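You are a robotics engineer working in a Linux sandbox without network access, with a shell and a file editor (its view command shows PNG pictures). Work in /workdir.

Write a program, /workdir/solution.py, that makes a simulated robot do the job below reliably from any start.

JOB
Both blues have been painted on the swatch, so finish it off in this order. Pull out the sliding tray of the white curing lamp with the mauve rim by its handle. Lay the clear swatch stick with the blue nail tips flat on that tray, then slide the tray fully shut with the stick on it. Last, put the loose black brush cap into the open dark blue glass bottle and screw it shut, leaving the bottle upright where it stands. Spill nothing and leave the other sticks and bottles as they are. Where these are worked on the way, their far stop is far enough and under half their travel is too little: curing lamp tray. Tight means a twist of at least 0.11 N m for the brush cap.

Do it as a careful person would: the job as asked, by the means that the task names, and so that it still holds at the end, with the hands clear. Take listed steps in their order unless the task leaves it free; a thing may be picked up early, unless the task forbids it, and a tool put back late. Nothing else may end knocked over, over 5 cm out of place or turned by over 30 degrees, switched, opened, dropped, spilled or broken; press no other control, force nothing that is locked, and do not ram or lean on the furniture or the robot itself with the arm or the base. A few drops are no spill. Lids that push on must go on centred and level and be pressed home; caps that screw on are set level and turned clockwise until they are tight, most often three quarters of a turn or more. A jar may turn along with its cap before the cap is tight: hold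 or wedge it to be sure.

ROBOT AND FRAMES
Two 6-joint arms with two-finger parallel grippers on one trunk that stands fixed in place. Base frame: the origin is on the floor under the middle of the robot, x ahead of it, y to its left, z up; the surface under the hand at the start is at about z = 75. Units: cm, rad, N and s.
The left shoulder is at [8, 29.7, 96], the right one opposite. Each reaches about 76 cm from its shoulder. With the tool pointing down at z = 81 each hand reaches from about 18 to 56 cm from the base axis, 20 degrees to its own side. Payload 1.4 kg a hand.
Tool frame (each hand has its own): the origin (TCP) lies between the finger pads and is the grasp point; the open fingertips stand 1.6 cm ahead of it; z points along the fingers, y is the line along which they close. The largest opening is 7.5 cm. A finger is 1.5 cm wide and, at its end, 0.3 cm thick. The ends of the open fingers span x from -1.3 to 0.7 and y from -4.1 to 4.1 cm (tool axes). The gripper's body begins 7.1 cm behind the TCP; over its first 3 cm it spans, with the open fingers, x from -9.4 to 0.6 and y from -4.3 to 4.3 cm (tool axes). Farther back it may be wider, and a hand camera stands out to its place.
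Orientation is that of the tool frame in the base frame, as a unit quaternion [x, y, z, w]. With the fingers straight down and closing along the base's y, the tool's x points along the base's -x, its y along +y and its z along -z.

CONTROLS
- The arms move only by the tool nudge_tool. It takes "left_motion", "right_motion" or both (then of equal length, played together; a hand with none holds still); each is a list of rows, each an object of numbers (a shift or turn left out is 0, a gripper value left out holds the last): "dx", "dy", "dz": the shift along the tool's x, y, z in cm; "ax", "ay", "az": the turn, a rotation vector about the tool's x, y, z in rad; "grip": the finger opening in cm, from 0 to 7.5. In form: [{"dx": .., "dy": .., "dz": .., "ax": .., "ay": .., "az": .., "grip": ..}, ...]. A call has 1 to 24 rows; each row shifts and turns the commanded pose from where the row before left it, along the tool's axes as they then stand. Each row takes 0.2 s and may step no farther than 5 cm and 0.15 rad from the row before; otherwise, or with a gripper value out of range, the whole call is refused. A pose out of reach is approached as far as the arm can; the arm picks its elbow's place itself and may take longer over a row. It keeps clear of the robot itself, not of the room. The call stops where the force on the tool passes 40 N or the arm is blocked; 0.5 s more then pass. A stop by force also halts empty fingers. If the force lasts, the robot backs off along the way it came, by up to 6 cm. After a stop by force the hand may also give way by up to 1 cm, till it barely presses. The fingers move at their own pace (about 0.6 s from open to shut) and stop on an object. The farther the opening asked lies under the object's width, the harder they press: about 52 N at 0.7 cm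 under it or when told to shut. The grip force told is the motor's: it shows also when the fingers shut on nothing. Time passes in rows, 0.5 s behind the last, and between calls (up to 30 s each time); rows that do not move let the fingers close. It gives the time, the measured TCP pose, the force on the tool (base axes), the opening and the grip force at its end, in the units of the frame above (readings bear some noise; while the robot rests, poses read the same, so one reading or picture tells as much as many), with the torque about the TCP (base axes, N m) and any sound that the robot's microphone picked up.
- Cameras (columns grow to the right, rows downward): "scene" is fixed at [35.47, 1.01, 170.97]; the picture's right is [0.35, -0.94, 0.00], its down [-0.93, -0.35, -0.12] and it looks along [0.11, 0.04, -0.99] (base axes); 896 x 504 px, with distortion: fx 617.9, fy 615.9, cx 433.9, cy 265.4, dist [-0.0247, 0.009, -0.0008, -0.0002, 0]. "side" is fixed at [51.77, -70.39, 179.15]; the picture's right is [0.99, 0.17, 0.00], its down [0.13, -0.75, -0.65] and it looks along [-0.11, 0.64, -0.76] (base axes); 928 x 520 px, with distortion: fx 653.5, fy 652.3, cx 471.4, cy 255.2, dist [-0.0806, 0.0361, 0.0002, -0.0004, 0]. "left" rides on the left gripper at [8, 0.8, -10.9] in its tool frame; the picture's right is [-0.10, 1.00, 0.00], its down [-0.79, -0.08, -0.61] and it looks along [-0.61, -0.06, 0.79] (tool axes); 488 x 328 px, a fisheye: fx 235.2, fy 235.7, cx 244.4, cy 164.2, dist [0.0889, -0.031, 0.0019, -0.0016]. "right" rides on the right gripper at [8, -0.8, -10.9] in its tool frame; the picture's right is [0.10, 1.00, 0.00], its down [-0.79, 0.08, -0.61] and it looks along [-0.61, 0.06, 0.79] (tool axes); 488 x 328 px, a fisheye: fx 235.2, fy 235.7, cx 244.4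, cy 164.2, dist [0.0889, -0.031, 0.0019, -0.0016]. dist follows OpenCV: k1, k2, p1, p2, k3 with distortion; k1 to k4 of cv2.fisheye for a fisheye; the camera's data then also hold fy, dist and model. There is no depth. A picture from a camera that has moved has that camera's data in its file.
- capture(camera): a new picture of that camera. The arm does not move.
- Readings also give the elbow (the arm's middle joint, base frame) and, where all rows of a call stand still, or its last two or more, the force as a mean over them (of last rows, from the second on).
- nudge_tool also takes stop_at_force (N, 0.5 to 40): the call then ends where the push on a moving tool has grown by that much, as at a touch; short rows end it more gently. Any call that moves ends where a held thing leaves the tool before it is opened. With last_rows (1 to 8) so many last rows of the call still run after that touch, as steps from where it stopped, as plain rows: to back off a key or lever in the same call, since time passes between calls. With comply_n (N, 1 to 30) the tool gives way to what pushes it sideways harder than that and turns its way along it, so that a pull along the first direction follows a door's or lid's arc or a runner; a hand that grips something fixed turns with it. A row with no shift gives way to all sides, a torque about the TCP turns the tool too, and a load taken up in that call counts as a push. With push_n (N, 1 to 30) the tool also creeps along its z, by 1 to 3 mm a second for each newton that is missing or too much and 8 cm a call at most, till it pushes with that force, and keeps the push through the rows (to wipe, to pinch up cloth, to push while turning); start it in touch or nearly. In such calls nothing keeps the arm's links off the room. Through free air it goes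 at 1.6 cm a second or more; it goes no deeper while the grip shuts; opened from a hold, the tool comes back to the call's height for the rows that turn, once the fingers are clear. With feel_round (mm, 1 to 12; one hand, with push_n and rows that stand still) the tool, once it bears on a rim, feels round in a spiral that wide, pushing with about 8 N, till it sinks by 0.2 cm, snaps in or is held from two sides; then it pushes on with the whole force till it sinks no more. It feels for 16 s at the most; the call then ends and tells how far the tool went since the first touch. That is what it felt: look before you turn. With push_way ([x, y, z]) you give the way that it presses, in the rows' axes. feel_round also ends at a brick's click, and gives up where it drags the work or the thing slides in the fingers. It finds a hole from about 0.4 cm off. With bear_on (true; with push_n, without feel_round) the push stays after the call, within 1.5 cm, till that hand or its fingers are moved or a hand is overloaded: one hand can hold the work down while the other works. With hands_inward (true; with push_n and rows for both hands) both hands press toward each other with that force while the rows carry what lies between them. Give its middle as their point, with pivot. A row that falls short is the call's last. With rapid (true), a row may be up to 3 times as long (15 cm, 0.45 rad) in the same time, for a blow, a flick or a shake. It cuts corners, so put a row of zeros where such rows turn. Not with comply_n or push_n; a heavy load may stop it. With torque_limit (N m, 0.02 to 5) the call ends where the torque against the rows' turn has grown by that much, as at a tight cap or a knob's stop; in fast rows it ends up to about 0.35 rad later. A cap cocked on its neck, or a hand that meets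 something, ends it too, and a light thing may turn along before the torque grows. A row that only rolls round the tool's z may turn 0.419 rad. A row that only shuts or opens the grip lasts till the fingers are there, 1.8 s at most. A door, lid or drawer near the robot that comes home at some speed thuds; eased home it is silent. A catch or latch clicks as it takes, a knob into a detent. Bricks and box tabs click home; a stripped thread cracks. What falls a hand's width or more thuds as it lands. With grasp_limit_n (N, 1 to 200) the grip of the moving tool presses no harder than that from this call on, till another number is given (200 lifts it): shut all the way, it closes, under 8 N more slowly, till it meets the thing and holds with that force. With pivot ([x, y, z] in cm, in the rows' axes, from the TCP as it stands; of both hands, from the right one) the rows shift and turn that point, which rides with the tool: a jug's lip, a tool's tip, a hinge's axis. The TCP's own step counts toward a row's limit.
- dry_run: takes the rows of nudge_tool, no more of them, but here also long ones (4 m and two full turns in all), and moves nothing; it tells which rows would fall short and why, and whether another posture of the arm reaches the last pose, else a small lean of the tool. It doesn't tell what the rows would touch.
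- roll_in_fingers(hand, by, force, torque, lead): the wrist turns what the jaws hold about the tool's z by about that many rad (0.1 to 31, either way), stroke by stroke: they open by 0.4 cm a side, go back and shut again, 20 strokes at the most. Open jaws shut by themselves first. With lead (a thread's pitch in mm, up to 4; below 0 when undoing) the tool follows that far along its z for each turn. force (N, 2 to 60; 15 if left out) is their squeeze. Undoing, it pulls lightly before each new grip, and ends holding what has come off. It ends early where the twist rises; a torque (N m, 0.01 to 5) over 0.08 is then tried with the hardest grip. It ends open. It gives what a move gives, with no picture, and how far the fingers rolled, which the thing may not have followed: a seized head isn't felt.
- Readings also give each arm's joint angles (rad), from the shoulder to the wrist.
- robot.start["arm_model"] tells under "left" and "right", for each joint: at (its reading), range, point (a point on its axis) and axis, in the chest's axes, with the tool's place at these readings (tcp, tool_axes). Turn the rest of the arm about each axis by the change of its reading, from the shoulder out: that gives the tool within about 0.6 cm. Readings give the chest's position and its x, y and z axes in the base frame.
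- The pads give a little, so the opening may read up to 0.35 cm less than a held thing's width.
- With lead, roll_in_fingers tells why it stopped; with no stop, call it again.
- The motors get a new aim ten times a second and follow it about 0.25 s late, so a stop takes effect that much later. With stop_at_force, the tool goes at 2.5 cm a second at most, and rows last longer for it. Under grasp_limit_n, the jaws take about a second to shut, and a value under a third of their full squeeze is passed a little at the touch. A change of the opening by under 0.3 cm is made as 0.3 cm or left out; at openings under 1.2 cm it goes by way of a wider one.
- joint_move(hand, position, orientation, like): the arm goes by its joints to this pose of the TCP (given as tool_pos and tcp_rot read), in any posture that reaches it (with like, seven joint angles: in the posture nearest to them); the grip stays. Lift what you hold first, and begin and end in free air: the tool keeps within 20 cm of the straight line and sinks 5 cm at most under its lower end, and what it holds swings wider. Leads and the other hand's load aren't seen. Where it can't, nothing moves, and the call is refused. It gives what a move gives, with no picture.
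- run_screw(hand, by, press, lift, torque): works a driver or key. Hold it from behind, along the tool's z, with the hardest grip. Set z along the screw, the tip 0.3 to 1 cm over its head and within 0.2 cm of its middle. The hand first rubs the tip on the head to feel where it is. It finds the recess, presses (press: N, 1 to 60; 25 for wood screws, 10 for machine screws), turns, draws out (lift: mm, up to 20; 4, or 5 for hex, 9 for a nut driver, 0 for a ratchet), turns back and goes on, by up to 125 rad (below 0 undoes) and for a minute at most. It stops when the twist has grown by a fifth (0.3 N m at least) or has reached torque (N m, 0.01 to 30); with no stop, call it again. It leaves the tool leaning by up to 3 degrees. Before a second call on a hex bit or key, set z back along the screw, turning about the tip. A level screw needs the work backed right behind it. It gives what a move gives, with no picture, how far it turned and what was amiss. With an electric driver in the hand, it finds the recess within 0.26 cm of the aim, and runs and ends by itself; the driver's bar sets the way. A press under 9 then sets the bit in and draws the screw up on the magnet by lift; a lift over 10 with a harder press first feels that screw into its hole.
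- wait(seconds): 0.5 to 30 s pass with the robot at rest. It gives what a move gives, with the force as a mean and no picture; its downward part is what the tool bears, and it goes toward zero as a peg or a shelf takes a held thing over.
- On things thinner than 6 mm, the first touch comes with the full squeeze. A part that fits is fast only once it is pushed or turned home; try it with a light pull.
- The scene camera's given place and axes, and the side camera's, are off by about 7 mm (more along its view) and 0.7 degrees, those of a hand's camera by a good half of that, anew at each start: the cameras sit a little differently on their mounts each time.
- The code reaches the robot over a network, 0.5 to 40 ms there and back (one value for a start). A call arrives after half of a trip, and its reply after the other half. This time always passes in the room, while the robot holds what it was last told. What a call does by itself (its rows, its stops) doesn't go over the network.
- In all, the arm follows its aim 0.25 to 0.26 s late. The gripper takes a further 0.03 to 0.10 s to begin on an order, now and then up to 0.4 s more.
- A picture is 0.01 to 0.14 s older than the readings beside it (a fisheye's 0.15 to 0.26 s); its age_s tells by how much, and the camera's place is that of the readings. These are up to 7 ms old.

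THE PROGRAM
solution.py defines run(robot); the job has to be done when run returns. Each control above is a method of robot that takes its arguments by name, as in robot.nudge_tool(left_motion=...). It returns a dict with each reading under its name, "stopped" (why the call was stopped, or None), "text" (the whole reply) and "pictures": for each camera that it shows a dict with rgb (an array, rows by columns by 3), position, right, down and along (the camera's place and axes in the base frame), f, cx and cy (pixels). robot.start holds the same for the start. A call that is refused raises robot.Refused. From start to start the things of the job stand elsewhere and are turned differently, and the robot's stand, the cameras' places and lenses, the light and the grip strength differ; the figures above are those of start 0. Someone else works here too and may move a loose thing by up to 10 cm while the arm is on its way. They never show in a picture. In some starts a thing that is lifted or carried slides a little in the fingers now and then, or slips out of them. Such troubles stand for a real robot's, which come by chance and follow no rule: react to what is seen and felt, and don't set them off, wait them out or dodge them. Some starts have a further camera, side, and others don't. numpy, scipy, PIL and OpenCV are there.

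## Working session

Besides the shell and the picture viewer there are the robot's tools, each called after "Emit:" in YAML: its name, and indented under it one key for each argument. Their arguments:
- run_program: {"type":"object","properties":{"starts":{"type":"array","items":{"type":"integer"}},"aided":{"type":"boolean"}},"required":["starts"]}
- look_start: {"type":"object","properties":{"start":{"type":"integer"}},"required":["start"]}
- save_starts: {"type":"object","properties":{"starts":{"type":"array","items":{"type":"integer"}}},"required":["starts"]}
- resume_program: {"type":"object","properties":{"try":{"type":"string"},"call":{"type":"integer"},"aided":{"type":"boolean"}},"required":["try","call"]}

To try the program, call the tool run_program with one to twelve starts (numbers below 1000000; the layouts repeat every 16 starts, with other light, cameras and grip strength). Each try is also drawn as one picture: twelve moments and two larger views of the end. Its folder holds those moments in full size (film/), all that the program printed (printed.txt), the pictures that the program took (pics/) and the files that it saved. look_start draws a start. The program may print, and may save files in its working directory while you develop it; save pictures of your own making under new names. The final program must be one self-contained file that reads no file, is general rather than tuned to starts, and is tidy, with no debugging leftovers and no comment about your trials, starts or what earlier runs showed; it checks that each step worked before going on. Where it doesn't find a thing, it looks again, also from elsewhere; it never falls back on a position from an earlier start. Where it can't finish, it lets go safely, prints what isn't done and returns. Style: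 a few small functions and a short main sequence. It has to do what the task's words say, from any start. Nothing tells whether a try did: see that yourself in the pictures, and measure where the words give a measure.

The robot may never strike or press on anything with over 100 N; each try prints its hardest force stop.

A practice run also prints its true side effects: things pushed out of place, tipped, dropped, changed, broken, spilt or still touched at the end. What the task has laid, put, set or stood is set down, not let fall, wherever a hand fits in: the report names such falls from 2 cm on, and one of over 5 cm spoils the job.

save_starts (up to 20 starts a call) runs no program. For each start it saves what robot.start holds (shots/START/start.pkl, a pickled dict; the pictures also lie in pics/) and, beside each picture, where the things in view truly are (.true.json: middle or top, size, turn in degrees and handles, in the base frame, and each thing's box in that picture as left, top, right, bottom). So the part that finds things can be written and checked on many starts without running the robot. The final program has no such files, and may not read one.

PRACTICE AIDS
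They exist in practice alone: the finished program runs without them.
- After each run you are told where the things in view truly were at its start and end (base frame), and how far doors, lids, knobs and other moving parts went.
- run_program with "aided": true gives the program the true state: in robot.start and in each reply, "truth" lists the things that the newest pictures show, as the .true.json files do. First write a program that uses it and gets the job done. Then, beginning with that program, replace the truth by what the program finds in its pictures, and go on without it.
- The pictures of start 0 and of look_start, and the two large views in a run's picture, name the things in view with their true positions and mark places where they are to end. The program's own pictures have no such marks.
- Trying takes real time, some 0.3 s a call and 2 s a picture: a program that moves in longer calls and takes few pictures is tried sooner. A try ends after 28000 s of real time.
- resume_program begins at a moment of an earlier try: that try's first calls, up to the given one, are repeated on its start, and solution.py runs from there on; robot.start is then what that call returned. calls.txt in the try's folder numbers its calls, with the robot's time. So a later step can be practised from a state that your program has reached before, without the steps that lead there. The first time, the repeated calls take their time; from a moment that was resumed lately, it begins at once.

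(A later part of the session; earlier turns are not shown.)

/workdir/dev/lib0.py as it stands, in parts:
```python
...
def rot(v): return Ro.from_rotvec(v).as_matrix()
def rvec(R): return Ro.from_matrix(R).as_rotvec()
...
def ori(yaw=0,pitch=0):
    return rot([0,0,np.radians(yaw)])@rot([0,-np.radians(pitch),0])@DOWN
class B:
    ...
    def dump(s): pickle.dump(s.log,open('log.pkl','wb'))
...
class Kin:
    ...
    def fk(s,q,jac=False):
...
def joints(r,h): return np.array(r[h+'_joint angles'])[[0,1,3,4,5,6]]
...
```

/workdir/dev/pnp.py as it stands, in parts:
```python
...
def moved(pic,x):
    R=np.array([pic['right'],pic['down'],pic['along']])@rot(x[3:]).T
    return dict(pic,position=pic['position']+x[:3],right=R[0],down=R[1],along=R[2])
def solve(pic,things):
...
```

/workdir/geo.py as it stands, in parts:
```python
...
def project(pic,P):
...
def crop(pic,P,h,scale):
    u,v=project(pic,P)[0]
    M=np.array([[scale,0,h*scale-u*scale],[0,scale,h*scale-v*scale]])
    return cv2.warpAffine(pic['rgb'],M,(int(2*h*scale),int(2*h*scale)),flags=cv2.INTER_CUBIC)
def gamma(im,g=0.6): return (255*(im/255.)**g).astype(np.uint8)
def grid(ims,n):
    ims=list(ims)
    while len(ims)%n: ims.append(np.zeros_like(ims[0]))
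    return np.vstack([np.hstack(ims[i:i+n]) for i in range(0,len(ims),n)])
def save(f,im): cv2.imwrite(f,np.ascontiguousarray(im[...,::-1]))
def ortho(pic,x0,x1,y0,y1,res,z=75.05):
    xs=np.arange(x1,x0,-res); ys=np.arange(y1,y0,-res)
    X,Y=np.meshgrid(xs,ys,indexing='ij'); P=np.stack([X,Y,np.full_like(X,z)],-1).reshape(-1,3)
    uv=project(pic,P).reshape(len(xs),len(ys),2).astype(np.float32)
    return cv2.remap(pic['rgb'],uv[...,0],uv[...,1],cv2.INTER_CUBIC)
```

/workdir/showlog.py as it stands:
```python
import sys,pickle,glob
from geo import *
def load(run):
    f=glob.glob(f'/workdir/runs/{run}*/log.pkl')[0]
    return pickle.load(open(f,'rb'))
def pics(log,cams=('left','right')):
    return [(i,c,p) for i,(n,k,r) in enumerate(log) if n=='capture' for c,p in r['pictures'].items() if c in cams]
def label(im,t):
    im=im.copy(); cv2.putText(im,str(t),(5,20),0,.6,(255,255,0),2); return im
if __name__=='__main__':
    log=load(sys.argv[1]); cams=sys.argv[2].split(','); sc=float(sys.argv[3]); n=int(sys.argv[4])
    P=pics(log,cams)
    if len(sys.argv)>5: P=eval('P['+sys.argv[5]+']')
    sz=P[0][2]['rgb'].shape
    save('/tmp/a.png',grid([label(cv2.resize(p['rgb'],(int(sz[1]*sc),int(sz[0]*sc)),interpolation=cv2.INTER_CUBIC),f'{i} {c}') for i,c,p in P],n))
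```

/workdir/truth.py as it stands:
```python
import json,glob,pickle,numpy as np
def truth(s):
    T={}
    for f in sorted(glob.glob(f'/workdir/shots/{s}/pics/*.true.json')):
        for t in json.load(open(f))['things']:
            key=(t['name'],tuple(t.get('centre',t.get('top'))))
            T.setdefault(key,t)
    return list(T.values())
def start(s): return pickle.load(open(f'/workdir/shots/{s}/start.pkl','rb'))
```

```bash
cd /workdir; cat >> geo.py <<'E'
def rays(pic,uv):
    uv=np.asarray(uv,np.float64).reshape(-1,1,2); K=np.array([[pic['f'],0,pic['cx']],[0,pic['fy'],pic['cy']],[0,0,1]]); d=np.array(pic['dist'],float)
    if pic['model']=='fisheye':
        xy=(uv[:,0]-K[:2,2])/np.diag(K)[:2]; td=np.linalg.norm(xy,axis=1)+1e-9
        T=np.linspace(0,1.5,600); D=T*(1+d[0]*T**2+d[1]*T**4+d[2]*T**6+d[3]*T**8); D=np.maximum.accumulate(D)
        th=np.interp(td,D,T); c=np.c_[xy/td[:,None]*np.sin(th)[:,None],np.cos(th)]
    else:
        c=np.c_[cv2.undistortPoints(uv,K,d)[:,0],np.ones(len(uv))]; c/=np.linalg.norm(c,axis=1)[:,None]
    return c@np.array([pic['right'],pic['down'],pic['along']])
def hit(pic,uv,z):
    r=rays(pic,uv); t=(z-pic['position'][2])/np.minimum(r[:,2],-1e-3)
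    return pic['position']+r*t[:,None]
E
cat > dev/reg.py <<'E'
import sys; sys.path.insert(0,'/workdir/dev')
from lib0 import *; from showlog import load,pics; from geo import *
from scipy.optimize import least_squares
from pnp import moved
def feat(rgb,s):
    lab=cv2.cvtColor(rgb.astype(np.float32)/255,cv2.COLOR_RGB2Lab)
    return cv2.GaussianBlur(lab,(0,0),s)-cv2.GaussianBlur(lab,(0,0),s*4)
def matches(pic,ref,half,search,s,hand):
    H,W=pic['rgb'].shape[:2]; uv=np.stack(np.meshgrid(np.arange(W),np.arange(H)),-1).reshape(-1,2)
    P=hit(pic,uv,75.05); m=project(ref,P).reshape(H,W,2).astype(np.float32)
    ok=(np.linalg.norm(P-pic['position'],axis=1)<60).reshape(H,W)&(P[:,0].reshape(H,W)>ref['xmin'])&(P[:,0].reshape(H,W)<ref['xmax'])&(m[...,0]>2)&(m[...,1]>2)&(m[...,0]<893)&(m[...,1]<501)&~hand
    A=feat(cv2.remap(ref['rgb'],m[...,0],m[...,1],cv2.INTER_CUBIC),s); Bf=feat(pic['rgb'],s)
    out=[]; r=half+search
    Bp=cv2.copyMakeBorder(Bf,r,r,r,r,cv2.BORDER_CONSTANT)
    for v in range(half,H-half,half):
        for u in range(half,W-half,half):
            if not ok[v-half:v+half+1,u-half:u+half+1].all(): continue
            t=A[v-half:v+half+1,u-half:u+half+1]
            if t.std()<.25: continue
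            c=cv2.matchTemplate(Bp[v:v+2*r+1,u:u+2*r+1],t,cv2.TM_CCOEFF_NORMED)
            _,mx,_,(i,j)=cv2.minMaxLoc(c)
            if mx<.6 or not(0<i<2*search and 0<j<2*search): continue
            g=np.array([c[j,i+1]-c[j,i-1],c[j+1,i]-c[j-1,i]])/2
            xy=(c[j+1,i+1]+c[j-1,i-1]-c[j+1,i-1]-c[j-1,i+1])/4
            Hs=-np.array([[c[j,i+1]+c[j,i-1]-2*mx,xy],[xy,c[j+1,i]+c[j-1,i]-2*mx]])
            w,V=np.linalg.eigh(Hs)
            if w[0]<=0: continue
            d=np.clip(np.linalg.solve(Hs,g),-1,1)
            w=np.where(w>.15*w[1],w,0)
            out.append((P[v*W+u],[u+i-search+d[0],v+j-search+d[1]],(V*np.sqrt(w/(1.03-mx))).T*2*s))
    return [np.array(a) for a in zip(*out)] if len(out)>8 else None
def register(pic,ref,hand,x,stages):
    for half,search,s,f in stages:
        M=matches(moved(pic,x),ref,half,search,s,hand)
        if M is None: return None
        P,uv,Wt=M
        res=lambda x:np.r_[np.einsum('nij,nj->ni',Wt,project(moved(pic,x),P)-uv).ravel(),x[:3]/1.5,x[3:]/.2]
        for ff in f: r=least_squares(res,x,loss='cauchy',f_scale=ff,x_scale=[1,1,1,.05,.05,.05]); x=r.x
    e=np.linalg.norm(r.fun[:-6].reshape(-1,2),axis=1)
    return x,np.sqrt(np.diag(np.linalg.inv(r.jac.T@r.jac))),(e<1.5).sum(),len(e),(P[e<2],uv[e<2],Wt[e<2])
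if __name__=='__main__':
    for run in sys.argv[1:]:
        log=load(run); out=[]; ref=dict(pics(log,('scene',))[0][2],xmin=24,xmax=85)
        for h in('right','left'):
            PP=pics(log,(h,)); hand=np.percentile([p['rgb'].max(2) for _,_,p in PP],80,axis=0)<75
            hand=cv2.dilate(hand.astype(np.uint8),np.ones((9,9)))>0
            for i,c,p in PP:
                s=register(p,ref,hand,np.zeros(6),[(20,30,2,(20,8,3)),(14,12,1.5,(5,2)),(10,5,1.2,(2,1)),(10,3,1.2,(1,))])
                if s is None: continue
                x,sd,n,m,M=s; st=log[i-1][2]
                tp=np.array(st[c+'_tool_pos']); R=Ro.from_quat(st[c+'_tcp_rot']).as_matrix()
                dt=p['position']+x[:3]+rot(x[3:])@(tp-p['position'])-tp
                out.append((c,joints(st,c),p,x,sd,st,n,m,M))
                if run==sys.argv[1] and n>25: print(i,c[0],n,m,'dT',dt,'rot',np.degrees(x[3:]),'tool',np.degrees(R.T@x[3:]),'sd %.2f %.2f'%(sd[:3].max(),np.degrees(sd[3:].max())),joints(st,c))
        pickle.dump((out,log[0][2]),open(f'/tmp/reg_{run}.pkl','wb'))
E
time python3 dev/reg.py 003_start0 003_start7 003_start10
```

```text
8 r 321 383 dT [ 0.23 -1.79 -0.2 ] rot [-2.44  0.73  3.23] tool [ 2.48 -1.59 -2.88] sd 0.04 0.07 [0.29 0.5  1.48 1.31 1.59 1.04]
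11 r 225 303 dT [ 0.93 -1.79 -0.24] rot [-4.26 -0.65  0.87] tool [ 3.07  0.7  -3.07] sd 0.05 0.08 [0.78 0.14 2.   0.5  1.87 0.34]
14 r 297 361 dT [ 0.7  -1.71 -0.51] rot [-4.03 -0.79  1.92] tool [ 3.17 -0.38 -3.21] sd 0.03 0.07 [0.75 0.55 1.5  0.78 1.73 0.67]
17 r 326 379 dT [ 0.96 -1.48 -0.09] rot [-3.21 -0.32  2.88] tool [ 3.13  1.22 -2.73] sd 0.03 0.08 [ 0.56  0.57  1.53  1.13  1.67 -0.01]
20 r 276 331 dT [ 0.29 -1.96 -0.21] rot [-2.76  1.17  3.08] tool [ 2.71 -1.   -3.19] sd 0.04 0.09 [0.35 0.47 1.73 0.97 1.67 1.  ]
23 r 337 378 dT [ 0.01 -1.85 -0.24] rot [-3.04  1.32  2.26] tool [ 1.31 -2.25 -3.06] sd 0.02 0.05 [0.38 0.37 1.62 1.06 1.88 1.66]
26 r 277 342 dT [ 0.41 -2.05 -0.  ] rot [-3.81  1.1   1.08] tool [ 2.48 -0.42 -3.25] sd 0.03 0.06 [0.45 0.16 1.97 0.55 2.04 0.72]
29 r 268 306 dT [ 0.26 -1.78 -0.67] rot [-1.94 -0.35  3.78] tool [ 3.67 -0.01 -2.16] sd 0.05 0.11 [0.34 0.82 1.39 1.39 1.13 0.38]
32 r 320 378 dT [-0.18 -1.29 -1.2 ] rot [-2.57 -0.57  2.03] tool [ 1.47 -2.52 -1.58] sd 0.03 0.06 [0.36 0.53 2.02 0.44 0.86 1.73]
35 r 150 197 dT [ 0.74 -1.2  -0.48] rot [-3.2  -1.54  1.13] tool [ 0.56  3.12 -1.96] sd 0.03 0.07 [ 0.46  0.26  2.02  0.52  1.04 -1.01]
38 r 254 300 dT [-0.1  -1.57 -1.04] rot [-3.14 -0.7   2.61] tool [ 2.45 -2.19 -2.52] sd 0.04 0.10 [0.39 0.42 1.96 0.64 1.16 1.27]
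41 r 280 329 dT [-0.13 -1.7  -0.48] rot [-2.95  1.34  2.31] tool [ 1.43 -1.93 -3.17] sd 0.03 0.06 [ 0.24 -0.02  2.29  0.62  1.74  1.61]
44 r 230 259 dT [ 0.96 -1.35 -0.45] rot [-2.91 -2.05  2.29] tool [ 1.87  2.96 -2.38] sd 0.04 0.08 [ 0.79  0.55  1.35  1.15  1.34 -0.65]
47 r 303 353 dT [-0.22 -1.58 -0.67] rot [-2.75  0.45  2.87] tool [ 1.17 -2.54 -2.85] sd 0.03 0.06 [0.46 0.61 1.58 0.91 1.5  1.84]
50 r 327 355 dT [ 0.75 -1.08 -0.12] rot [-3.11 -0.74  2.63] tool [ 0.17  3.05 -2.8 ] sd 0.03 0.05 [ 0.44  0.33  1.62  1.1   1.43 -1.17]
53 r 249 295 dT [ 0.22 -2.   -0.29] rot [-3.3   0.47  2.26] tool [ 0.72 -2.54 -3.04] sd 0.04 0.07 [0.67 0.29 1.84 0.95 1.89 1.92]
56 r 303 349 dT [ 0.35 -1.89 -0.6 ] rot [-3.48 -0.43  2.59] tool [ 2.77 -1.87 -2.8 ] sd 0.03 0.08 [0.65 0.61 1.5  0.97 1.59 1.14]
59 r 309 347 dT [ 0.98 -1.5  -0.24] rot [-3.88 -1.04  1.78] tool [ 2.66  2.15 -2.76] sd 0.03 0.06 [ 0.72  0.51  1.37  1.    1.63 -0.19]
62 r 312 343 dT [ 0.88 -1.09 -0.33] rot [-3.39 -0.18  1.5 ] tool [ 0.82  2.8  -2.3 ] sd 0.02 0.04 [ 0.21  0.63  1.33  0.78  1.21 -0.77]
65 r 362 444 dT [ 0.71 -1.66 -0.49] rot [-3.7   0.47  1.02] tool [ 2.62  1.5  -2.42] sd 0.01 0.04 [0.26 0.48 1.6  0.52 1.44 0.1 ]
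68 r 320 373 dT [ 0.01 -1.65 -0.92] rot [-3.05  0.37  2.11] tool [ 1.76 -2.42 -2.24] sd 0.04 0.07 [0.38 0.35 1.82 0.73 1.31 1.73]
71 r 358 448 dT [ 0.79 -1.61 -0.32] rot [-3.98 -0.08  1.45] tool [ 3.04  0.95 -2.79] sd 0.02 0.05 [0.53 0.81 0.96 0.99 1.67 0.25]
74 r 223 256 dT [ 0.76 -1.03 -0.42] rot [-3.58 -1.15  1.36] tool [ 1.09  2.96 -2.45] sd 0.03 0.05 [ 0.48  0.3   1.74  0.65  1.21 -0.69]
77 r 298 356 dT [ 0.2  -1.89 -0.37] rot [-3.12  0.57  2.54] tool [ 1.95 -2.11 -2.88] sd 0.03 0.08 [0.55 0.49 1.43 1.17 1.68 1.51]
80 r 247 291 dT [ 0.7  -1.23 -0.32] rot [-3.3  -0.31  1.47] tool [ 0.9   2.55 -2.41] sd 0.03 0.06 [ 0.16  0.2   2.03  0.51  1.21 -0.8 ]
83 r 395 454 dT [-0.   -1.75 -0.74] rot [-2.95  1.09  2.04] tool [ 2.02 -1.84 -2.57] sd 0.02 0.05 [0.21 0.2  1.98 0.67 1.48 1.52]
89 l 285 332 dT [-0.31  0.15 -0.08] rot [ 6.91  3.11 -4.53] tool [-3.    2.2   8.01] sd 0.03 0.07 [0.64 0.57 1.45 0.76 2.06 0.42]
92 l 251 288 dT [-0.43 -0.08 -0.04] rot [ 4.06  1.09 -5.38] tool [-2.53  2.96  5.61] sd 0.07 0.12 [0.38 0.11 1.94 0.81 1.41 0.25]
95 l 230 273 dT [0.78 0.21 0.41] rot [ 4.72  1.47 -5.53] tool [0.46 3.95 6.26] sd 0.04 0.08 [ 0.77  0.32  1.72  0.93  1.67 -0.47]
98 l 207 266 dT [-0.83 -0.8   0.17] rot [ 5.56  4.53 -5.21] tool [-3.84 -0.59  7.96] sd 0.05 0.09 [0.56 0.21 1.77 1.04 2.05 1.26]
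101 l 100 129 dT [ 0.21 -0.46 -0.41] rot [ 3.4  -0.77 -4.18] tool [1.08 3.02 4.39] sd 0.06 0.10 [ 0.22 -0.01  2.09  0.69  1.02 -0.91]
104 l 449 520 dT [-0.   -0.48  0.33] rot [ 0.61 -0.51 -4.96] tool [-2.81 -0.9   4.07] sd 0.02 0.04 [0.39 0.76 1.29 1.3  0.99 1.25]
107 l 314 354 dT [-0.35 -1.45  0.3 ] rot [ 1.5  -1.03 -4.49] tool [-2.3  -1.88  3.83] sd 0.03 0.06 [0.05 0.23 2.2  0.74 0.8  1.63]
110 l 318 380 dT [-0.27  0.01  0.13] rot [ 4.67  3.54 -5.23] tool [-1.31  3.76  6.77] sd 0.05 0.11 [ 0.41  0.8   0.97  1.12  1.79 -0.03]
113 l 228 264 dT [ 0.22  0.36 -0.85] rot [ 6.1  -0.73 -4.06] tool [-2.37  3.77  5.87] sd 0.04 0.07 [0.65 0.15 2.06 0.33 1.44 0.07]
116 l 314 364 dT [-0.8  -1.43  0.08] rot [ 2.33  2.03 -5.85] tool [-3.11 -2.25  5.39] sd 0.05 0.08 [0.19 0.87 0.81 1.4  1.38 1.79]
119 l 243 338 dT [ 0.07  0.4  -0.51] rot [ 5.54  1.13 -4.72] tool [-1.21  3.97  6.09] sd 0.03 0.05 [ 0.5   0.59  1.42  0.65  1.54 -0.11]
122 l 277 339 dT [ 0.81  0.58 -1.2 ] rot [ 5.69 -1.78 -4.19] tool [-1.46  4.26  5.73] sd 0.03 0.05 [ 0.84  0.47  1.67  0.39  1.4  -0.08]
125 l 242 265 dT [-0.62 -1.51  0.38] rot [ 2.56  4.7  -5.55] tool [-2.59 -2.52  6.82] sd 0.03 0.06 [0.39 0.51 1.55 1.26 1.91 1.9 ]
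128 l 422 462 dT [-0.29 -0.88  0.41] rot [ 0.61 -0.24 -5.33] tool [-2.96 -0.89  4.39] sd 0.02 0.04 [0.26 0.77 1.43 1.15 1.03 1.26]
131 l 381 444 dT [-0.17 -0.85  0.55] rot [-0.09 -0.75 -4.86] tool [-2.68 -0.04  4.13] sd 0.02 0.04 [0.15 0.85 1.37 1.24 0.92 0.96]
134 l 234 300 dT [-0.55 -0.35 -0.04] rot [ 6.75  4.33 -4.57] tool [-4.06 -0.71  8.26] sd 0.03 0.05 [0.7  0.39 1.79 0.84 2.16 1.28]
137 l 306 385 dT [ 0.02  0.41 -0.71] rot [ 8.19  1.32 -4.2 ] tool [-3.9   1.68  8.28] sd 0.03 0.06 [0.86 0.52 1.63 0.51 2.03 0.7 ]
140 l 338 367 dT [0.93 0.34 0.22] rot [ 4.51  1.2  -5.64] tool [-0.85  4.07  6.02] sd 0.03 0.05 [ 0.84  0.84  0.92  1.31  1.63 -0.21]
143 l 292 329 dT [ 0.4  -0.03  0.46] rot [ 3.77  2.16 -5.8 ] tool [-0.17  3.87  6.12] sd 0.04 0.09 [ 0.59  0.48  1.41  1.18  1.62 -0.36]
146 l 340 387 dT [ 0.11 -0.05  0.3 ] rot [ 4.14  2.75 -5.79] tool [0.47 3.73 6.64] sd 0.03 0.05 [ 0.51  0.89  0.72  1.35  1.71 -0.45]
149 l 386 425 dT [-0.44 -0.33  0.4 ] rot [ 3.6   2.81 -5.81] tool [-4.03  0.26  6.19] sd 0.03 0.05 [0.53 0.5  1.44 1.25 1.69 1.  ]
152 l 244 338 dT [-0.92 -0.2  -0.22] rot [ 4.67  2.93 -5.26] tool [-1.69  3.15  6.73] sd 0.03 0.05 [0.31 0.98 0.6  1.19 1.72 0.07]
155 l 289 370 dT [-0.19  0.28 -0.49] rot [ 7.23  1.95 -4.75] tool [-3.52  2.03  7.88] sd 0.02 0.05 [0.74 0.85 0.87 1.02 1.96 0.57]
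158 l 425 455 dT [-0.22 -0.21  0.49] rot [ 1.95  1.45 -5.99] tool [-3.08  1.67  5.44] sd 0.03 0.07 [0.4  0.58 1.49 1.16 1.41 0.55]
161 l 396 441 dT [ 0.11  0.28 -0.13] rot [ 4.96  1.36 -5.9 ] tool [-4.44  0.24  6.43] sd 0.03 0.07 [0.9  0.78 1.09 1.2  1.66 1.14]
164 l 283 307 dT [ 0.77 -0.36  0.98] rot [ 3.24  3.52 -5.94] tool [-0.09  3.25  6.9 ] sd 0.06 0.10 [ 0.69  0.5   1.64  1.18  1.85 -0.39]/workdir/dev/reg.py:10: RuntimeWarning: overflow encountered in cast
  P=hit(pic,uv,75.05); m=project(ref,P).reshape(H,W,2).astype(np.float32)

real	2m34.929s
user	3m39.392s
sys	0m1.774s
```

```bash
cd /workdir; cat > dev/fit.py <<'E'
import sys; sys.path.insert(0,'/workdir/dev')
from lib0 import *
from scipy.optimize import least_squares
def grav(k,q):
    p,R,J,P=k.fk(q,True); A=J[3:].T
    coms=[(1,1.5,(P[1]+P[2])/2),(2,1.,(P[2]+P[3])/2),(3,.45,P[3]*.3+P[4]*.7),(4,.4,P[5]),(5,.7,p+R@[-4,0,-9])]
    return np.array([sum(m*9.81*np.cross((c-P[i])/100,[0,0,-1])@A[i] for j,m,c in coms if j>=i) for i in range(6)])
def fit(D,k,terms,verbose=False):
    sizes=dict(off=6,mount=6,world=6,sag=4,gain=6,play=6,geo=24)
    prior=dict(off=[.1]*6,mount=[.5]*3+[.01]*3,world=[1.2]*3+[.015]*3,sag=[.02]*4,gain=[.05]*6,play=[.02]*6,geo=[.1]*12+[.005]*12)
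    pr=np.concatenate([prior[t] for t in terms])
    G=[grav(k,d[1]) for d in D]
    def unpack(x):
        o={t:np.zeros(n) for t,n in sizes.items()}; i=0
        for t in terms: o[t]=x[i:i+sizes[t]]; i+=sizes[t]
        return o
    def err(x):
        o=unpack(x); E=[]
        for d,g in zip(D,G):
            c,q,pic,xx=d[:4]; p0,R0=k.fk(q)
            Rc=np.array([pic['right'],pic['down'],pic['along']]).T
            lp=R0.T@(pic['position']-p0)
            q2=q+o['off']+np.r_[0,o['sag'],0]*g+o['gain']*(q-[.5,.5,1.5,1,1.57,0])+o['play']*np.tanh(g/.1)
            p,R=k.fk(q2); pc=p+R@(lp+o['mount'][:3]); dR=R@rot(o['mount'][3:])@R0.T
            W=rot(o['world'][3:]); c0=np.array([50,-10,75]); pc=W@(pc-c0)+c0+o['world'][:3]; dR=W@dR
            E.append(np.r_[pc-pic['position']-xx[:3],np.degrees(rvec(dR@rot(xx[3:]).T))])
        return np.array(E)
    r=least_squares(lambda x:np.r_[(err(x)/[.1,.1,.1,.2,.2,.2]).ravel(),x/pr],np.zeros(len(pr)),x_scale=pr,loss='soft_l1',f_scale=2)
    E=err(r.x); o=unpack(r.x)
    print('  ',terms,'rms',np.sqrt((E**2).mean(0)))
    if verbose:
        for t in terms: print('       ',t,np.r_[o[t][:3],np.degrees(o[t][3:])] if t in('mount','world') else o[t]*100 if t=='gain' else np.degrees(o[t]))
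    return E
if __name__=='__main__':
  for run in('003_start0','003_start7','003_start10'):
    out,st=pickle.load(open(f'/tmp/reg_{run}.pkl','rb'))
    for h in('right','left'):
        D=[d for d in out if d[0]==h and d[6]>80]; k=Kin(st,h); print(run,h,len(D))
        fit(D,k,['off','mount','world'],True)
        fit(D,k,['off','mount','world','sag'])
        fit(D,k,['off','mount','world','sag','play'])
        fit(D,k,['off','mount','world','sag','gain'])
E
python3 dev/fit.py
```

```text
003_start0 right 26
   ['off', 'mount', 'world'] rms [0.09 0.1  0.07 0.13 0.22 0.15]
        off [ 0.32  1.    0.04  0.83  2.39 -2.08]
        mount [-0.3  -0.18  0.19  0.45  0.23  0.03]
        world [ 0.67 -0.66  0.64  0.1  -0.62  0.38]
   ['off', 'mount', 'world', 'sag'] rms [0.09 0.1  0.06 0.08 0.16 0.15]
   ['off', 'mount', 'world', 'sag', 'play'] rms [0.08 0.1  0.06 0.08 0.15 0.15]
   ['off', 'mount', 'world', 'sag', 'gain'] rms [0.08 0.1  0.05 0.08 0.15 0.14]
003_start0 left 26
   ['off', 'mount', 'world'] rms [0.09 0.1  0.08 0.2  0.23 0.14]
        off [-0.39  0.61 -0.22  3.34  0.94 -6.42]
        mount [ 0.5   0.08 -0.52 -0.06 -0.2   0.05]
        world [ 1.2  -1.56 -0.27  0.66 -0.45  0.14]
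   ['off', 'mount', 'world', 'sag'] rms [0.08 0.09 0.07 0.13 0.16 0.12]
   ['off', 'mount', 'world', 'sag', 'play'] rms [0.09 0.09 0.07 0.12 0.13 0.12]
   ['off', 'mount', 'world', 'sag', 'gain'] rms [0.07 0.09 0.06 0.12 0.16 0.12]
003_start7 right 26
   ['off', 'mount', 'world'] rms [0.08 0.1  0.09 0.14 0.14 0.16]
        off [ 0.62  0.35 -0.   -1.17  1.83 -0.49]
        mount [-0.56  0.02  0.11  0.01 -0.19  0.01]
        world [-0.79  0.46  0.11  0.26 -0.31 -0.3 ]
   ['off', 'mount', 'world', 'sag'] rms [0.08 0.09 0.07 0.13 0.15 0.16]
   ['off', 'mount', 'world', 'sag', 'play'] rms [0.07 0.09 0.07 0.11 0.15 0.15]
   ['off', 'mount', 'world', 'sag', 'gain'] rms [0.08 0.09 0.06 0.12 0.13 0.15]
003_start7 left 26
   ['off', 'mount', 'world'] rms [0.07 0.1  0.11 0.24 0.25 0.2 ]
        off [ 0.24  0.46  0.24 -1.94  0.63  0.28]
        mount [ 0.21  0.22 -0.14  0.17 -0.35 -0.07]
        world [-0.89  0.44  0.37  0.41 -0.67  0.12]
   ['off', 'mount', 'world', 'sag'] rms [0.08 0.09 0.1  0.16 0.17 0.18]
   ['off', 'mount', 'world', 'sag', 'play'] rms [0.08 0.1  0.1  0.15 0.15 0.18]
   ['off', 'mount', 'world', 'sag', 'gain'] rms [0.08 0.09 0.1  0.16 0.17 0.15]
003_start10 right 26
   ['off', 'mount', 'world'] rms [0.04 0.08 0.06 0.18 0.19 0.12]
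        off [-0.28  1.26  0.33  1.96 -0.08 -2.55]
        mount [-0.41  0.31  0.1  -0.02  0.08 -0.1 ]
        world [ 1.61 -0.77  0.76  0.12 -1.25  0.56]
   ['off', 'mount', 'world', 'sag'] rms [0.04 0.08 0.05 0.13 0.1  0.13]
   ['off', 'mount', 'world', 'sag', 'play'] rms [0.04 0.08 0.05 0.11 0.09 0.13]
   ['off', 'mount', 'world', 'sag', 'gain'] rms [0.05 0.08 0.05 0.13 0.1  0.12]
003_start10 left 26
   ['off', 'mount', 'world'] rms [0.07 0.09 0.09 0.21 0.21 0.16]
        off [-0.19 -0.2   0.14  1.1   1.06 -0.21]
        mount [-0.39 -0.04  0.3  -0.13 -0.3   0.01]
        world [ 0.6  -1.29 -0.28  0.22 -0.35  0.25]
   ['off', 'mount', 'world', 'sag'] rms [0.07 0.08 0.07 0.11 0.17 0.15]
   ['off', 'mount', 'world', 'sag', 'play'] rms [0.07 0.07 0.07 0.11 0.15 0.15]
   ['off', 'mount', 'world', 'sag', 'gain'] rms [0.07 0.07 0.07 0.11 0.17 0.13]
```

Emit:
save_starts:
  starts: [16,17,18,19,20,21,22,23,24,25,26,27,28,29,30,31,32,33,34,35]

```text
shots/16: start.pkl, pics/000_scene.true.json, pics/000_right.true.json, pics/000_left.true.json, pics/000_side.true.json
shots/17: start.pkl, pics/000_scene.true.json, pics/000_right.true.json, pics/000_left.true.json, pics/000_side.true.json
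shots/18: start.pkl, pics/000_scene.true.json, pics/000_right.true.json, pics/000_left.true.json, pics/000_side.true.json
shots/19: start.pkl, pics/000_scene.true.json, pics/000_right.true.json, pics/000_left.true.json, pics/000_side.true.json
shots/20: start.pkl, pics/000_scene.true.json, pics/000_right.true.json, pics/000_left.true.json, pics/000_side.true.json
shots/21: start.pkl, pics/000_scene.true.json, pics/000_right.true.json, pics/000_left.true.json, pics/000_side.true.json
shots/22: start.pkl, pics/000_scene.true.json, pics/000_right.true.json, pics/000_left.true.json, pics/000_side.true.json
shots/23: start.pkl, pics/000_scene.true.json, pics/000_right.true.json, pics/000_left.true.json, pics/000_side.true.json
shots/24: start.pkl, pics/000_scene.true.json, pics/000_right.true.json, pics/000_left.true.json, pics/000_side.true.json
shots/25: start.pkl, pics/000_scene.true.json, pics/000_right.true.json, pics/000_left.true.json, pics/000_side.true.json
shots/26: start.pkl, pics/000_scene.true.json, pics/000_right.true.json, pics/000_left.true.json, pics/000_side.true.json
shots/27: start.pkl, pics/000_scene.true.json, pics/000_right.true.json, pics/000_left.true.json, pics/000_side.true.json
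shots/28: start.pkl, pics/000_scene.true.json, pics/000_right.true.json, pics/000_left.true.json, pics/000_side.true.json
shots/29: start.pkl, pics/000_scene.true.json, pics/000_right.true.json, pics/000_left.true.json, pics/000_side.true.json
shots/30: start.pkl, pics/000_scene.true.json, pics/000_right.true.json, pics/000_left.true.json, pics/000_side.true.json
shots/31: start.pkl, pics/000_scene.true.json, pics/000_right.true.json, pics/000_left.true.json, pics/000_side.true.json
shots/32: start.pkl, pics/000_scene.true.json, pics/000_right.true.json, pics/000_left.true.json, pics/000_side.true.json
shots/33: start.pkl, pics/000_scene.true.json, pics/000_right.true.json, pics/000_left.true.json, pics/000_side.true.json
shots/34: start.pkl, pics/000_scene.true.json, pics/000_right.true.json, pics/000_left.true.json, pics/000_side.true.json
shots/35: start.pkl, pics/000_scene.true.json, pics/000_right.true.json, pics/000_left.true.json, pics/000_side.true.json
```

```bash
cd /workdir; cat > /tmp/t.py <<'E'
from truth import *;from geo import *
S=[]
for s in range(36):
    d=start(s); T={t['name']:t for t in truth(s)[::-1]}
    row=[]
    for c in('scene','left','right'):
        p=d['pictures'][c]
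        uv=project(p,[[x,y,75] for x in range(36,48,3) for y in range(-15,20,3)]).astype(int); uv=uv[(uv>=0).all(1)&(uv[:,0]<p['rgb'].shape[1])&(uv[:,1]<p['rgb'].shape[0])]
        row.append(np.percentile(p['rgb'][uv[:,1],uv[:,0]],70,axis=0).astype(int))
        S.append((row[-1].mean(),s,c))
    if s>=16: print(s,*row,T['blue polish bottle']['centre'][:2],T['blue swatch stick']['centre'][:2],'side' in d['pictures'], d['pictures']['left']['f'])
H=sorted(x for x in S if x[2]!='scene'); C=sorted(x for x in S if x[2]=='scene')
print(C[:2],C[-4:])
save('/tmp/a.png',grid([start(s)['pictures'][c]['rgb'] for _,s,c in H[:3]+H[-3:]]+[cv2.resize(start(s)['pictures'][c]['rgb'],(488,328)) for _,s,c in C[:1]+C[-2:]],3))
print(H[:3]+H[-3:])
E
python3 /tmp/t.py
```

```text
16 [133 128 117] [141 130 115] [147 155 150] [46.3, 1.4] [45.8, 19.4] True 235.2
17 [137 132 123] [136 132 123] [136 131 118] [32.0, -10.4] [30.8, 6.5] True 235.2
18 [130 119 106] [133 130 122] [144 142 132] [43.3, -6.2] [32.1, 6.1] True 235.2
19 [136 125 111] [146 146 130] [197 183 161] [39.4, -16.6] [35.1, 25.3] True 235.2
20 [135 135 125] [137 137 128] [150 147 132] [31.8, -7.5] [34.0, 10.5] True 235.2
21 [155 151 140] [191 167 148] [162 161 152] [31.5, -14.3] [28.2, 13.2] True 235.2
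22 [138 131 120] [145 139 128] [138 137 131] [39.3, -1.8] [35.9, 24.7] True 235.2
23 [148 136 122] [132 124 113] [135 137 131] [36.6, -9.5] [38.2, 20.4] True 235.2
24 [187 177 163] [151 148 140] [149 149 142] [32.8, -10.2] [25.8, 4.0] True 235.2
25 [132 135 133] [143 139 132] [158 148 136] [35.9, -10.5] [23.9, 11.5] True 235.2
26 [120 116 106] [127 127 118] [137 128 116] [38.9, -9.5] [47.0, 8.5] True 235.2
27 [174 165 152] [152 147 137] [128 123 112] [30.9, -24.7] [38.9, 11.0] True 235.2
28 [140 130 119] [138 134 125] [135 131 121] [35.9, -4.1] [46.4, 11.6] True 235.2
29 [131 125 112] [150 143 129] [134 131 121] [37.5, -18.3] [44.6, 18.4] True 235.2
30 [151 146 139] [134 131 123] [150 151 144] [40.8, -3.5] [27.3, 14.4] True 235.2
31 [147 145 135] [130 126 115] [145 140 127] [42.4, -20.7] [39.5, 5.4] True 235.2
32 [136 132 124] [130 122 110] [142 140 131] [46.3, 1.4] [45.8, 19.4] True 235.2
33 [157 156 141] [137 135 125] [139 136 124] [32.0, -10.4] [30.8, 6.5] True 235.2
34 [146 134 116] [159 159 152] [131 125 116] [43.3, -6.2] [32.1, 6.1] True 235.2
35 [140 135 127] [149 139 126] [132 130 120] [39.4, -16.6] [35.1, 25.3] True 235.2
[(np.float64(110.0), 14, 'scene'), (np.float64(113.33333333333333), 3, 'scene')] [(np.float64(163.33333333333334), 7, 'scene'), (np.float64(163.66666666666666), 27, 'scene'), (np.float64(175.66666666666666), 24, 'scene'), (np.float64(248.66666666666666), 1, 'scene')]
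[(np.float64(111.33333333333333), 3, 'left'), (np.float64(114.66666666666667), 13, 'right'), (np.float64(115.66666666666667), 1, 'left'), (np.float64(168.66666666666666), 21, 'left'), (np.float64(174.66666666666666), 6, 'right'), (np.float64(180.33333333333334), 19, 'right')]
```

View /tmp/a.png

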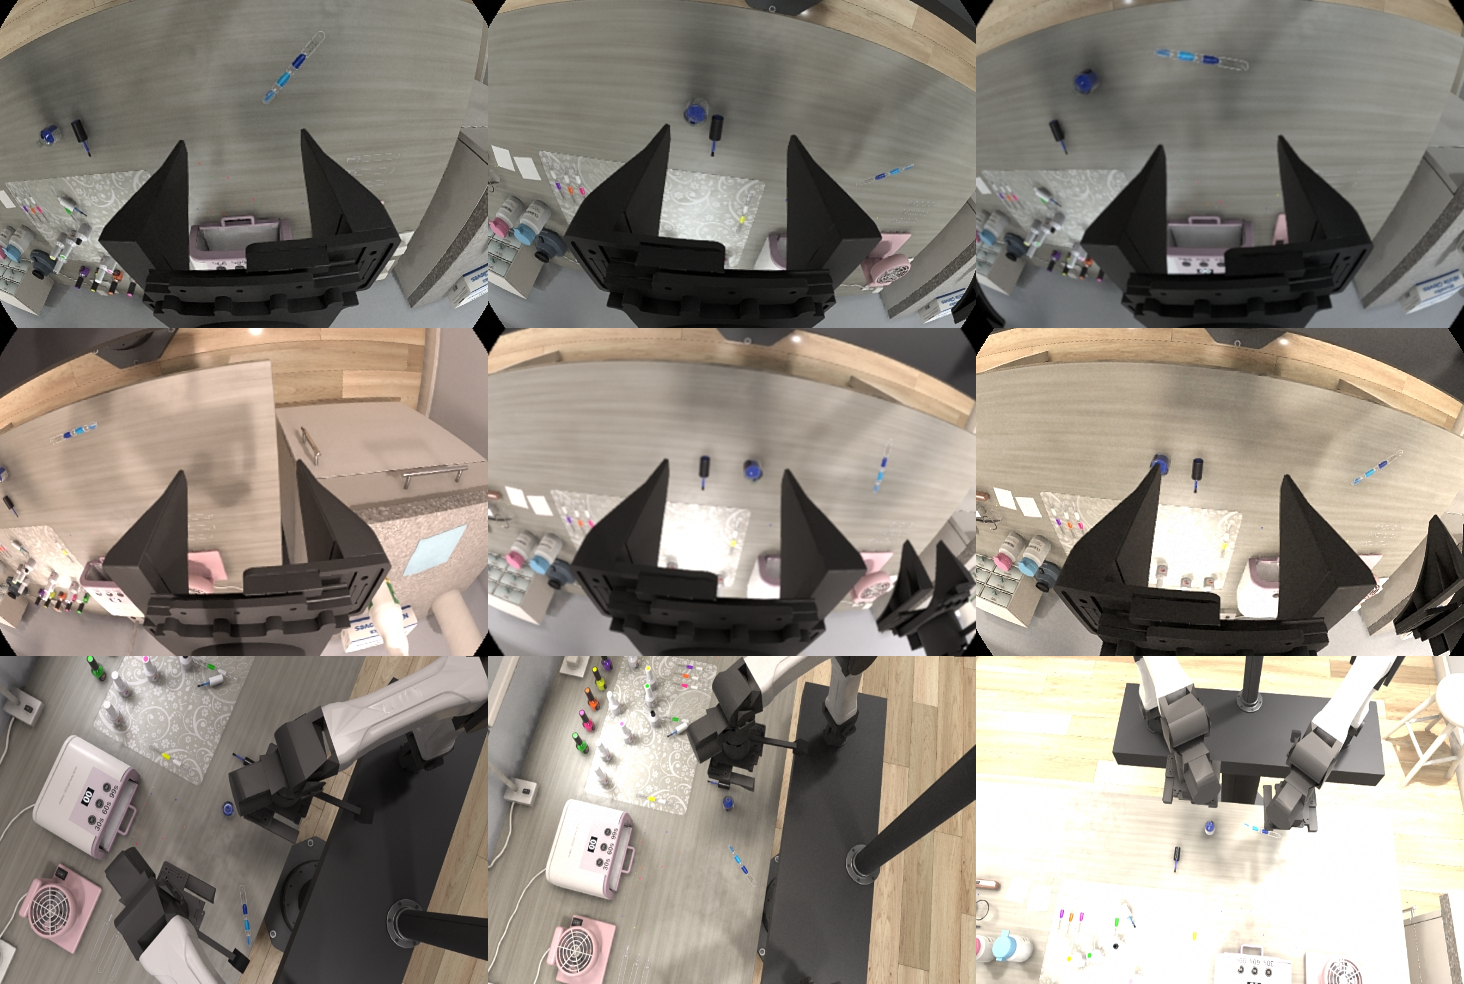

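```bash
cd /workdir; cat > /tmp/t.py <<'E'
import sys; sys.path.insert(0,'/workdir/dev')
from lib0 import *; import fit
from scipy.optimize import least_squares
def lever(k,q):
    p,R,J,P=k.fk(q,True); c=p+R@[-4,0,-10]
    return np.einsum('ij,ij->i',np.cross(c-P,[0,0,-1]),J[3:].T)
for run in('003_start0','003_start7','003_start10'):
    out,st=pickle.load(open(f'/tmp/reg_{run}.pkl','rb'))
    for h in('right','left'):
        D=[d for d in out if d[0]==h]; k=Kin(st,h)
        S=[np.tanh((D[i][1]-D[i-1][1])/.03)*(i>0) for i in range(len(D))]
        L=[lever(k,d[1]) for d in D]
        pr=np.r_[[.1]*6,[.5]*3,[.01]*3,[1.2]*3,[.015]*3,[.0004]*6,[.005]*6]
        def err(x):
            E=[]
            for d,s,l in zip(D,S,L):
                c,q,pic,xx=d[:4]; p0,R0=k.fk(q); lp=R0.T@(pic['position']-p0)
                p,R=k.fk(q+x[:6]+x[18:24]*l+x[24:]*s); pc=p+R@(lp+x[6:9]); dR=R@rot(x[9:12])@R0.T
                W=rot(x[15:18]); c0=np.array([50,-10,75]); pc=W@(pc-c0)+c0+x[12:15]; dR=W@dR
                E.append(np.r_[pc-pic['position']-xx[:3],np.degrees(rvec(dR@rot(xx[3:]).T))])
            return np.array(E)
        r=least_squares(lambda x:np.r_[(err(x)/[.1,.1,.1,.2,.2,.2]).ravel(),x/pr],np.zeros(len(pr)),x_scale=pr,loss='soft_l1',f_scale=2)
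        print(run,h,np.sqrt((err(r.x)**2).mean(0)),'sag e-4',r.x[18:24]*1e4,'play',np.degrees(r.x[24:]),'mount',r.x[6:9])
from truth import *; from geo import *
ims=[]
for s in(0,1,3,7,10,19):
  for h in('left','right'):
    d=start(s);p=d['pictures'][h];P=np.array(d[h+'_tool_pos']);R=Ro.from_quat(d[h+'_tcp_rot']).as_matrix()
    for y in(-3.75,3.75):
        im=gamma(crop(p,P+R@[0,y,1.6],18,4),.5).copy(); cv2.circle(im,(72,72),2,(255,0,0),-1); ims.append(im)
save('/tmp/a.png',grid(ims,12))
E
python3 /tmp/t.py
```

```text
003_start0 right [0.07 0.07 0.06 0.1  0.16 0.08] sag e-4 [-0.    0.09  0.49  5.36  6.71 -0.01] play [-0.15 -0.01  0.   -0.02 -0.05 -0.04] mount [-0.28 -0.19  0.23]
003_start0 left [0.07 0.07 0.05 0.11 0.15 0.1 ] sag e-4 [-0.    1.34  0.95  9.73  0.34  0.05] play [-0.12 -0.01  0.02  0.02 -0.12 -0.04] mount [ 0.49  0.09 -0.47]
003_start7 right [0.07 0.08 0.07 0.13 0.14 0.11] sag e-4 [-0.    1.24  2.66 -2.59  4.16 -0.05] play [-0.12 -0.01 -0.02 -0.03 -0.04 -0.06] mount [-0.57  0.01  0.11]
003_start7 left [0.07 0.08 0.1  0.16 0.18 0.14] sag e-4 [ 0.    1.92 -2.68 11.93  0.44 -0.02] play [-0.12 -0.03 -0.01  0.01 -0.09  0.  ] mount [ 0.21  0.23 -0.1 ]
003_start10 right [0.04 0.05 0.05 0.15 0.11 0.07] sag e-4 [-0.    0.62  2.54  4.43  6.86 -0.05] play [-0.12 -0.02  0.    0.   -0.02 -0.04] mount [-0.4   0.29  0.14]
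003_start10 left [0.06 0.06 0.07 0.12 0.15 0.1 ] sag e-4 [-0.    2.    0.11  7.77  1.76  0.02] play [-0.13 -0.02  0.   -0.02 -0.1  -0.04] mount [-0.41 -0.03  0.35]
```

View /tmp/a.png

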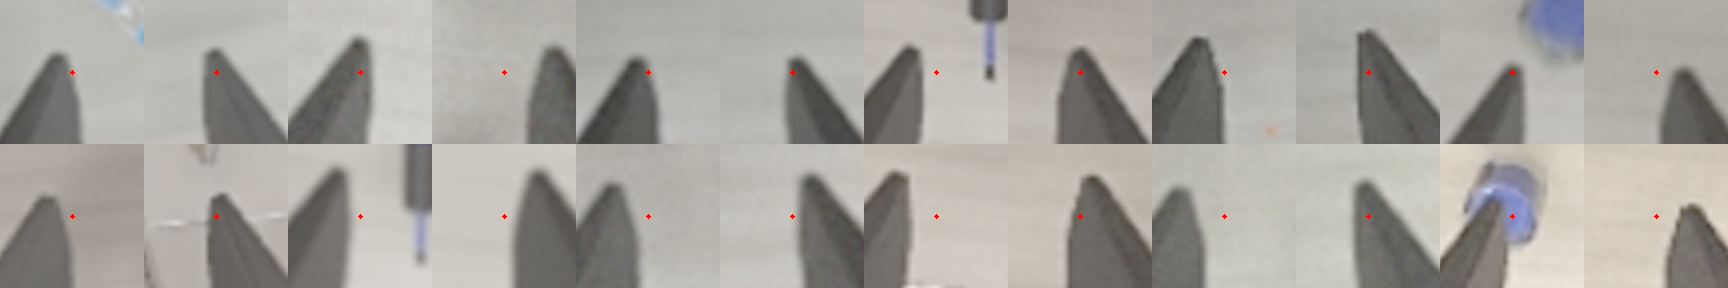

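```bash
cd /workdir; cat > /tmp/t.py <<'E'
import sys; sys.path.insert(0,'/workdir/dev')
from lib0 import *; from geo import *; from pnp import moved; from showlog import *
out,st=pickle.load(open('/tmp/reg_003_start0.pkl','rb'))
W=np.array([.9,-1.0,0])
def best(P,h=None,n=2):
    c=[]
    for d in out:
        p=moved(d[2],d[3]); uv=project(p,P)[0]; v=P-p['position']
        if 40<uv[0]<440 and 20<uv[1]<150 or (200<uv[0]<290 and 20<uv[1]<230): c.append((np.linalg.norm(v)**2/abs(v[2]),p))
    return [p for _,p in sorted(c,key=lambda a:a[0])[:n]]
ims=[]
for P,z in(([63,14.5,76.5],76.5),([45.8,19.4,75.3],75.3),([41.7,-10.2,75.9],75.9),([46.3,1.4,77.6],77.6)):
    P=np.array(P)+W
    for p in best(P):
        im=ortho(p,P[0]-7.5,P[0]+7.5,P[1]-7.5,P[1]+7.5,1/30,z)[:450,:450].copy()
        for i in range(16): im[i*30:i*30+1,:8]=255; im[:8,i*30:i*30+1]=255
        ims.append(im)
save('/tmp/a.png',grid(ims,4))
log=load('003_start0'); k=Kin(st,'left')
p=pics(log,('scene',))[0][2]
save('/tmp/b.png',cv2.resize(crop(p,[10,0,90],250,1.4),None,fx=1,fy=1))
for s in range(1,2):
    from truth import start
    p=start(13)['pictures']['scene']
    for z in(88,90,92): print(z,hit(p,[[213,177],[658,171],[217,60],[655,57]],z))
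    p=start(0)['pictures']['side']
    for z in(88,90,92): print(z,hit(p,[[222,507],[108,470]],z))
E
python3 /tmp/t.py
```

```text
88 [[ 17.51 -42.01  88.  ]
 [ 18.23  43.5   88.  ]
 [ -7.35 -42.47  88.  ]
 [ -6.03  45.28  88.  ]]
90 [[ 18.26 -41.34  90.  ]
 [ 18.97  42.79  90.  ]
 [ -6.2  -41.8   90.  ]
 [ -4.9   44.54  90.  ]]
92 [[ 19.01 -40.67  92.  ]
 [ 19.71  42.08  92.  ]
 [ -5.05 -41.12  92.  ]
 [ -3.77  43.8   92.  ]]
88 [[ 12.18 -45.98  88.  ]
 [ -6.6  -44.08  88.  ]]
90 [[ 13.04 -46.51  90.  ]
 [ -5.32 -44.66  90.  ]]
92 [[ 13.91 -47.05  92.  ]
 [ -4.04 -45.23  92.  ]]
```

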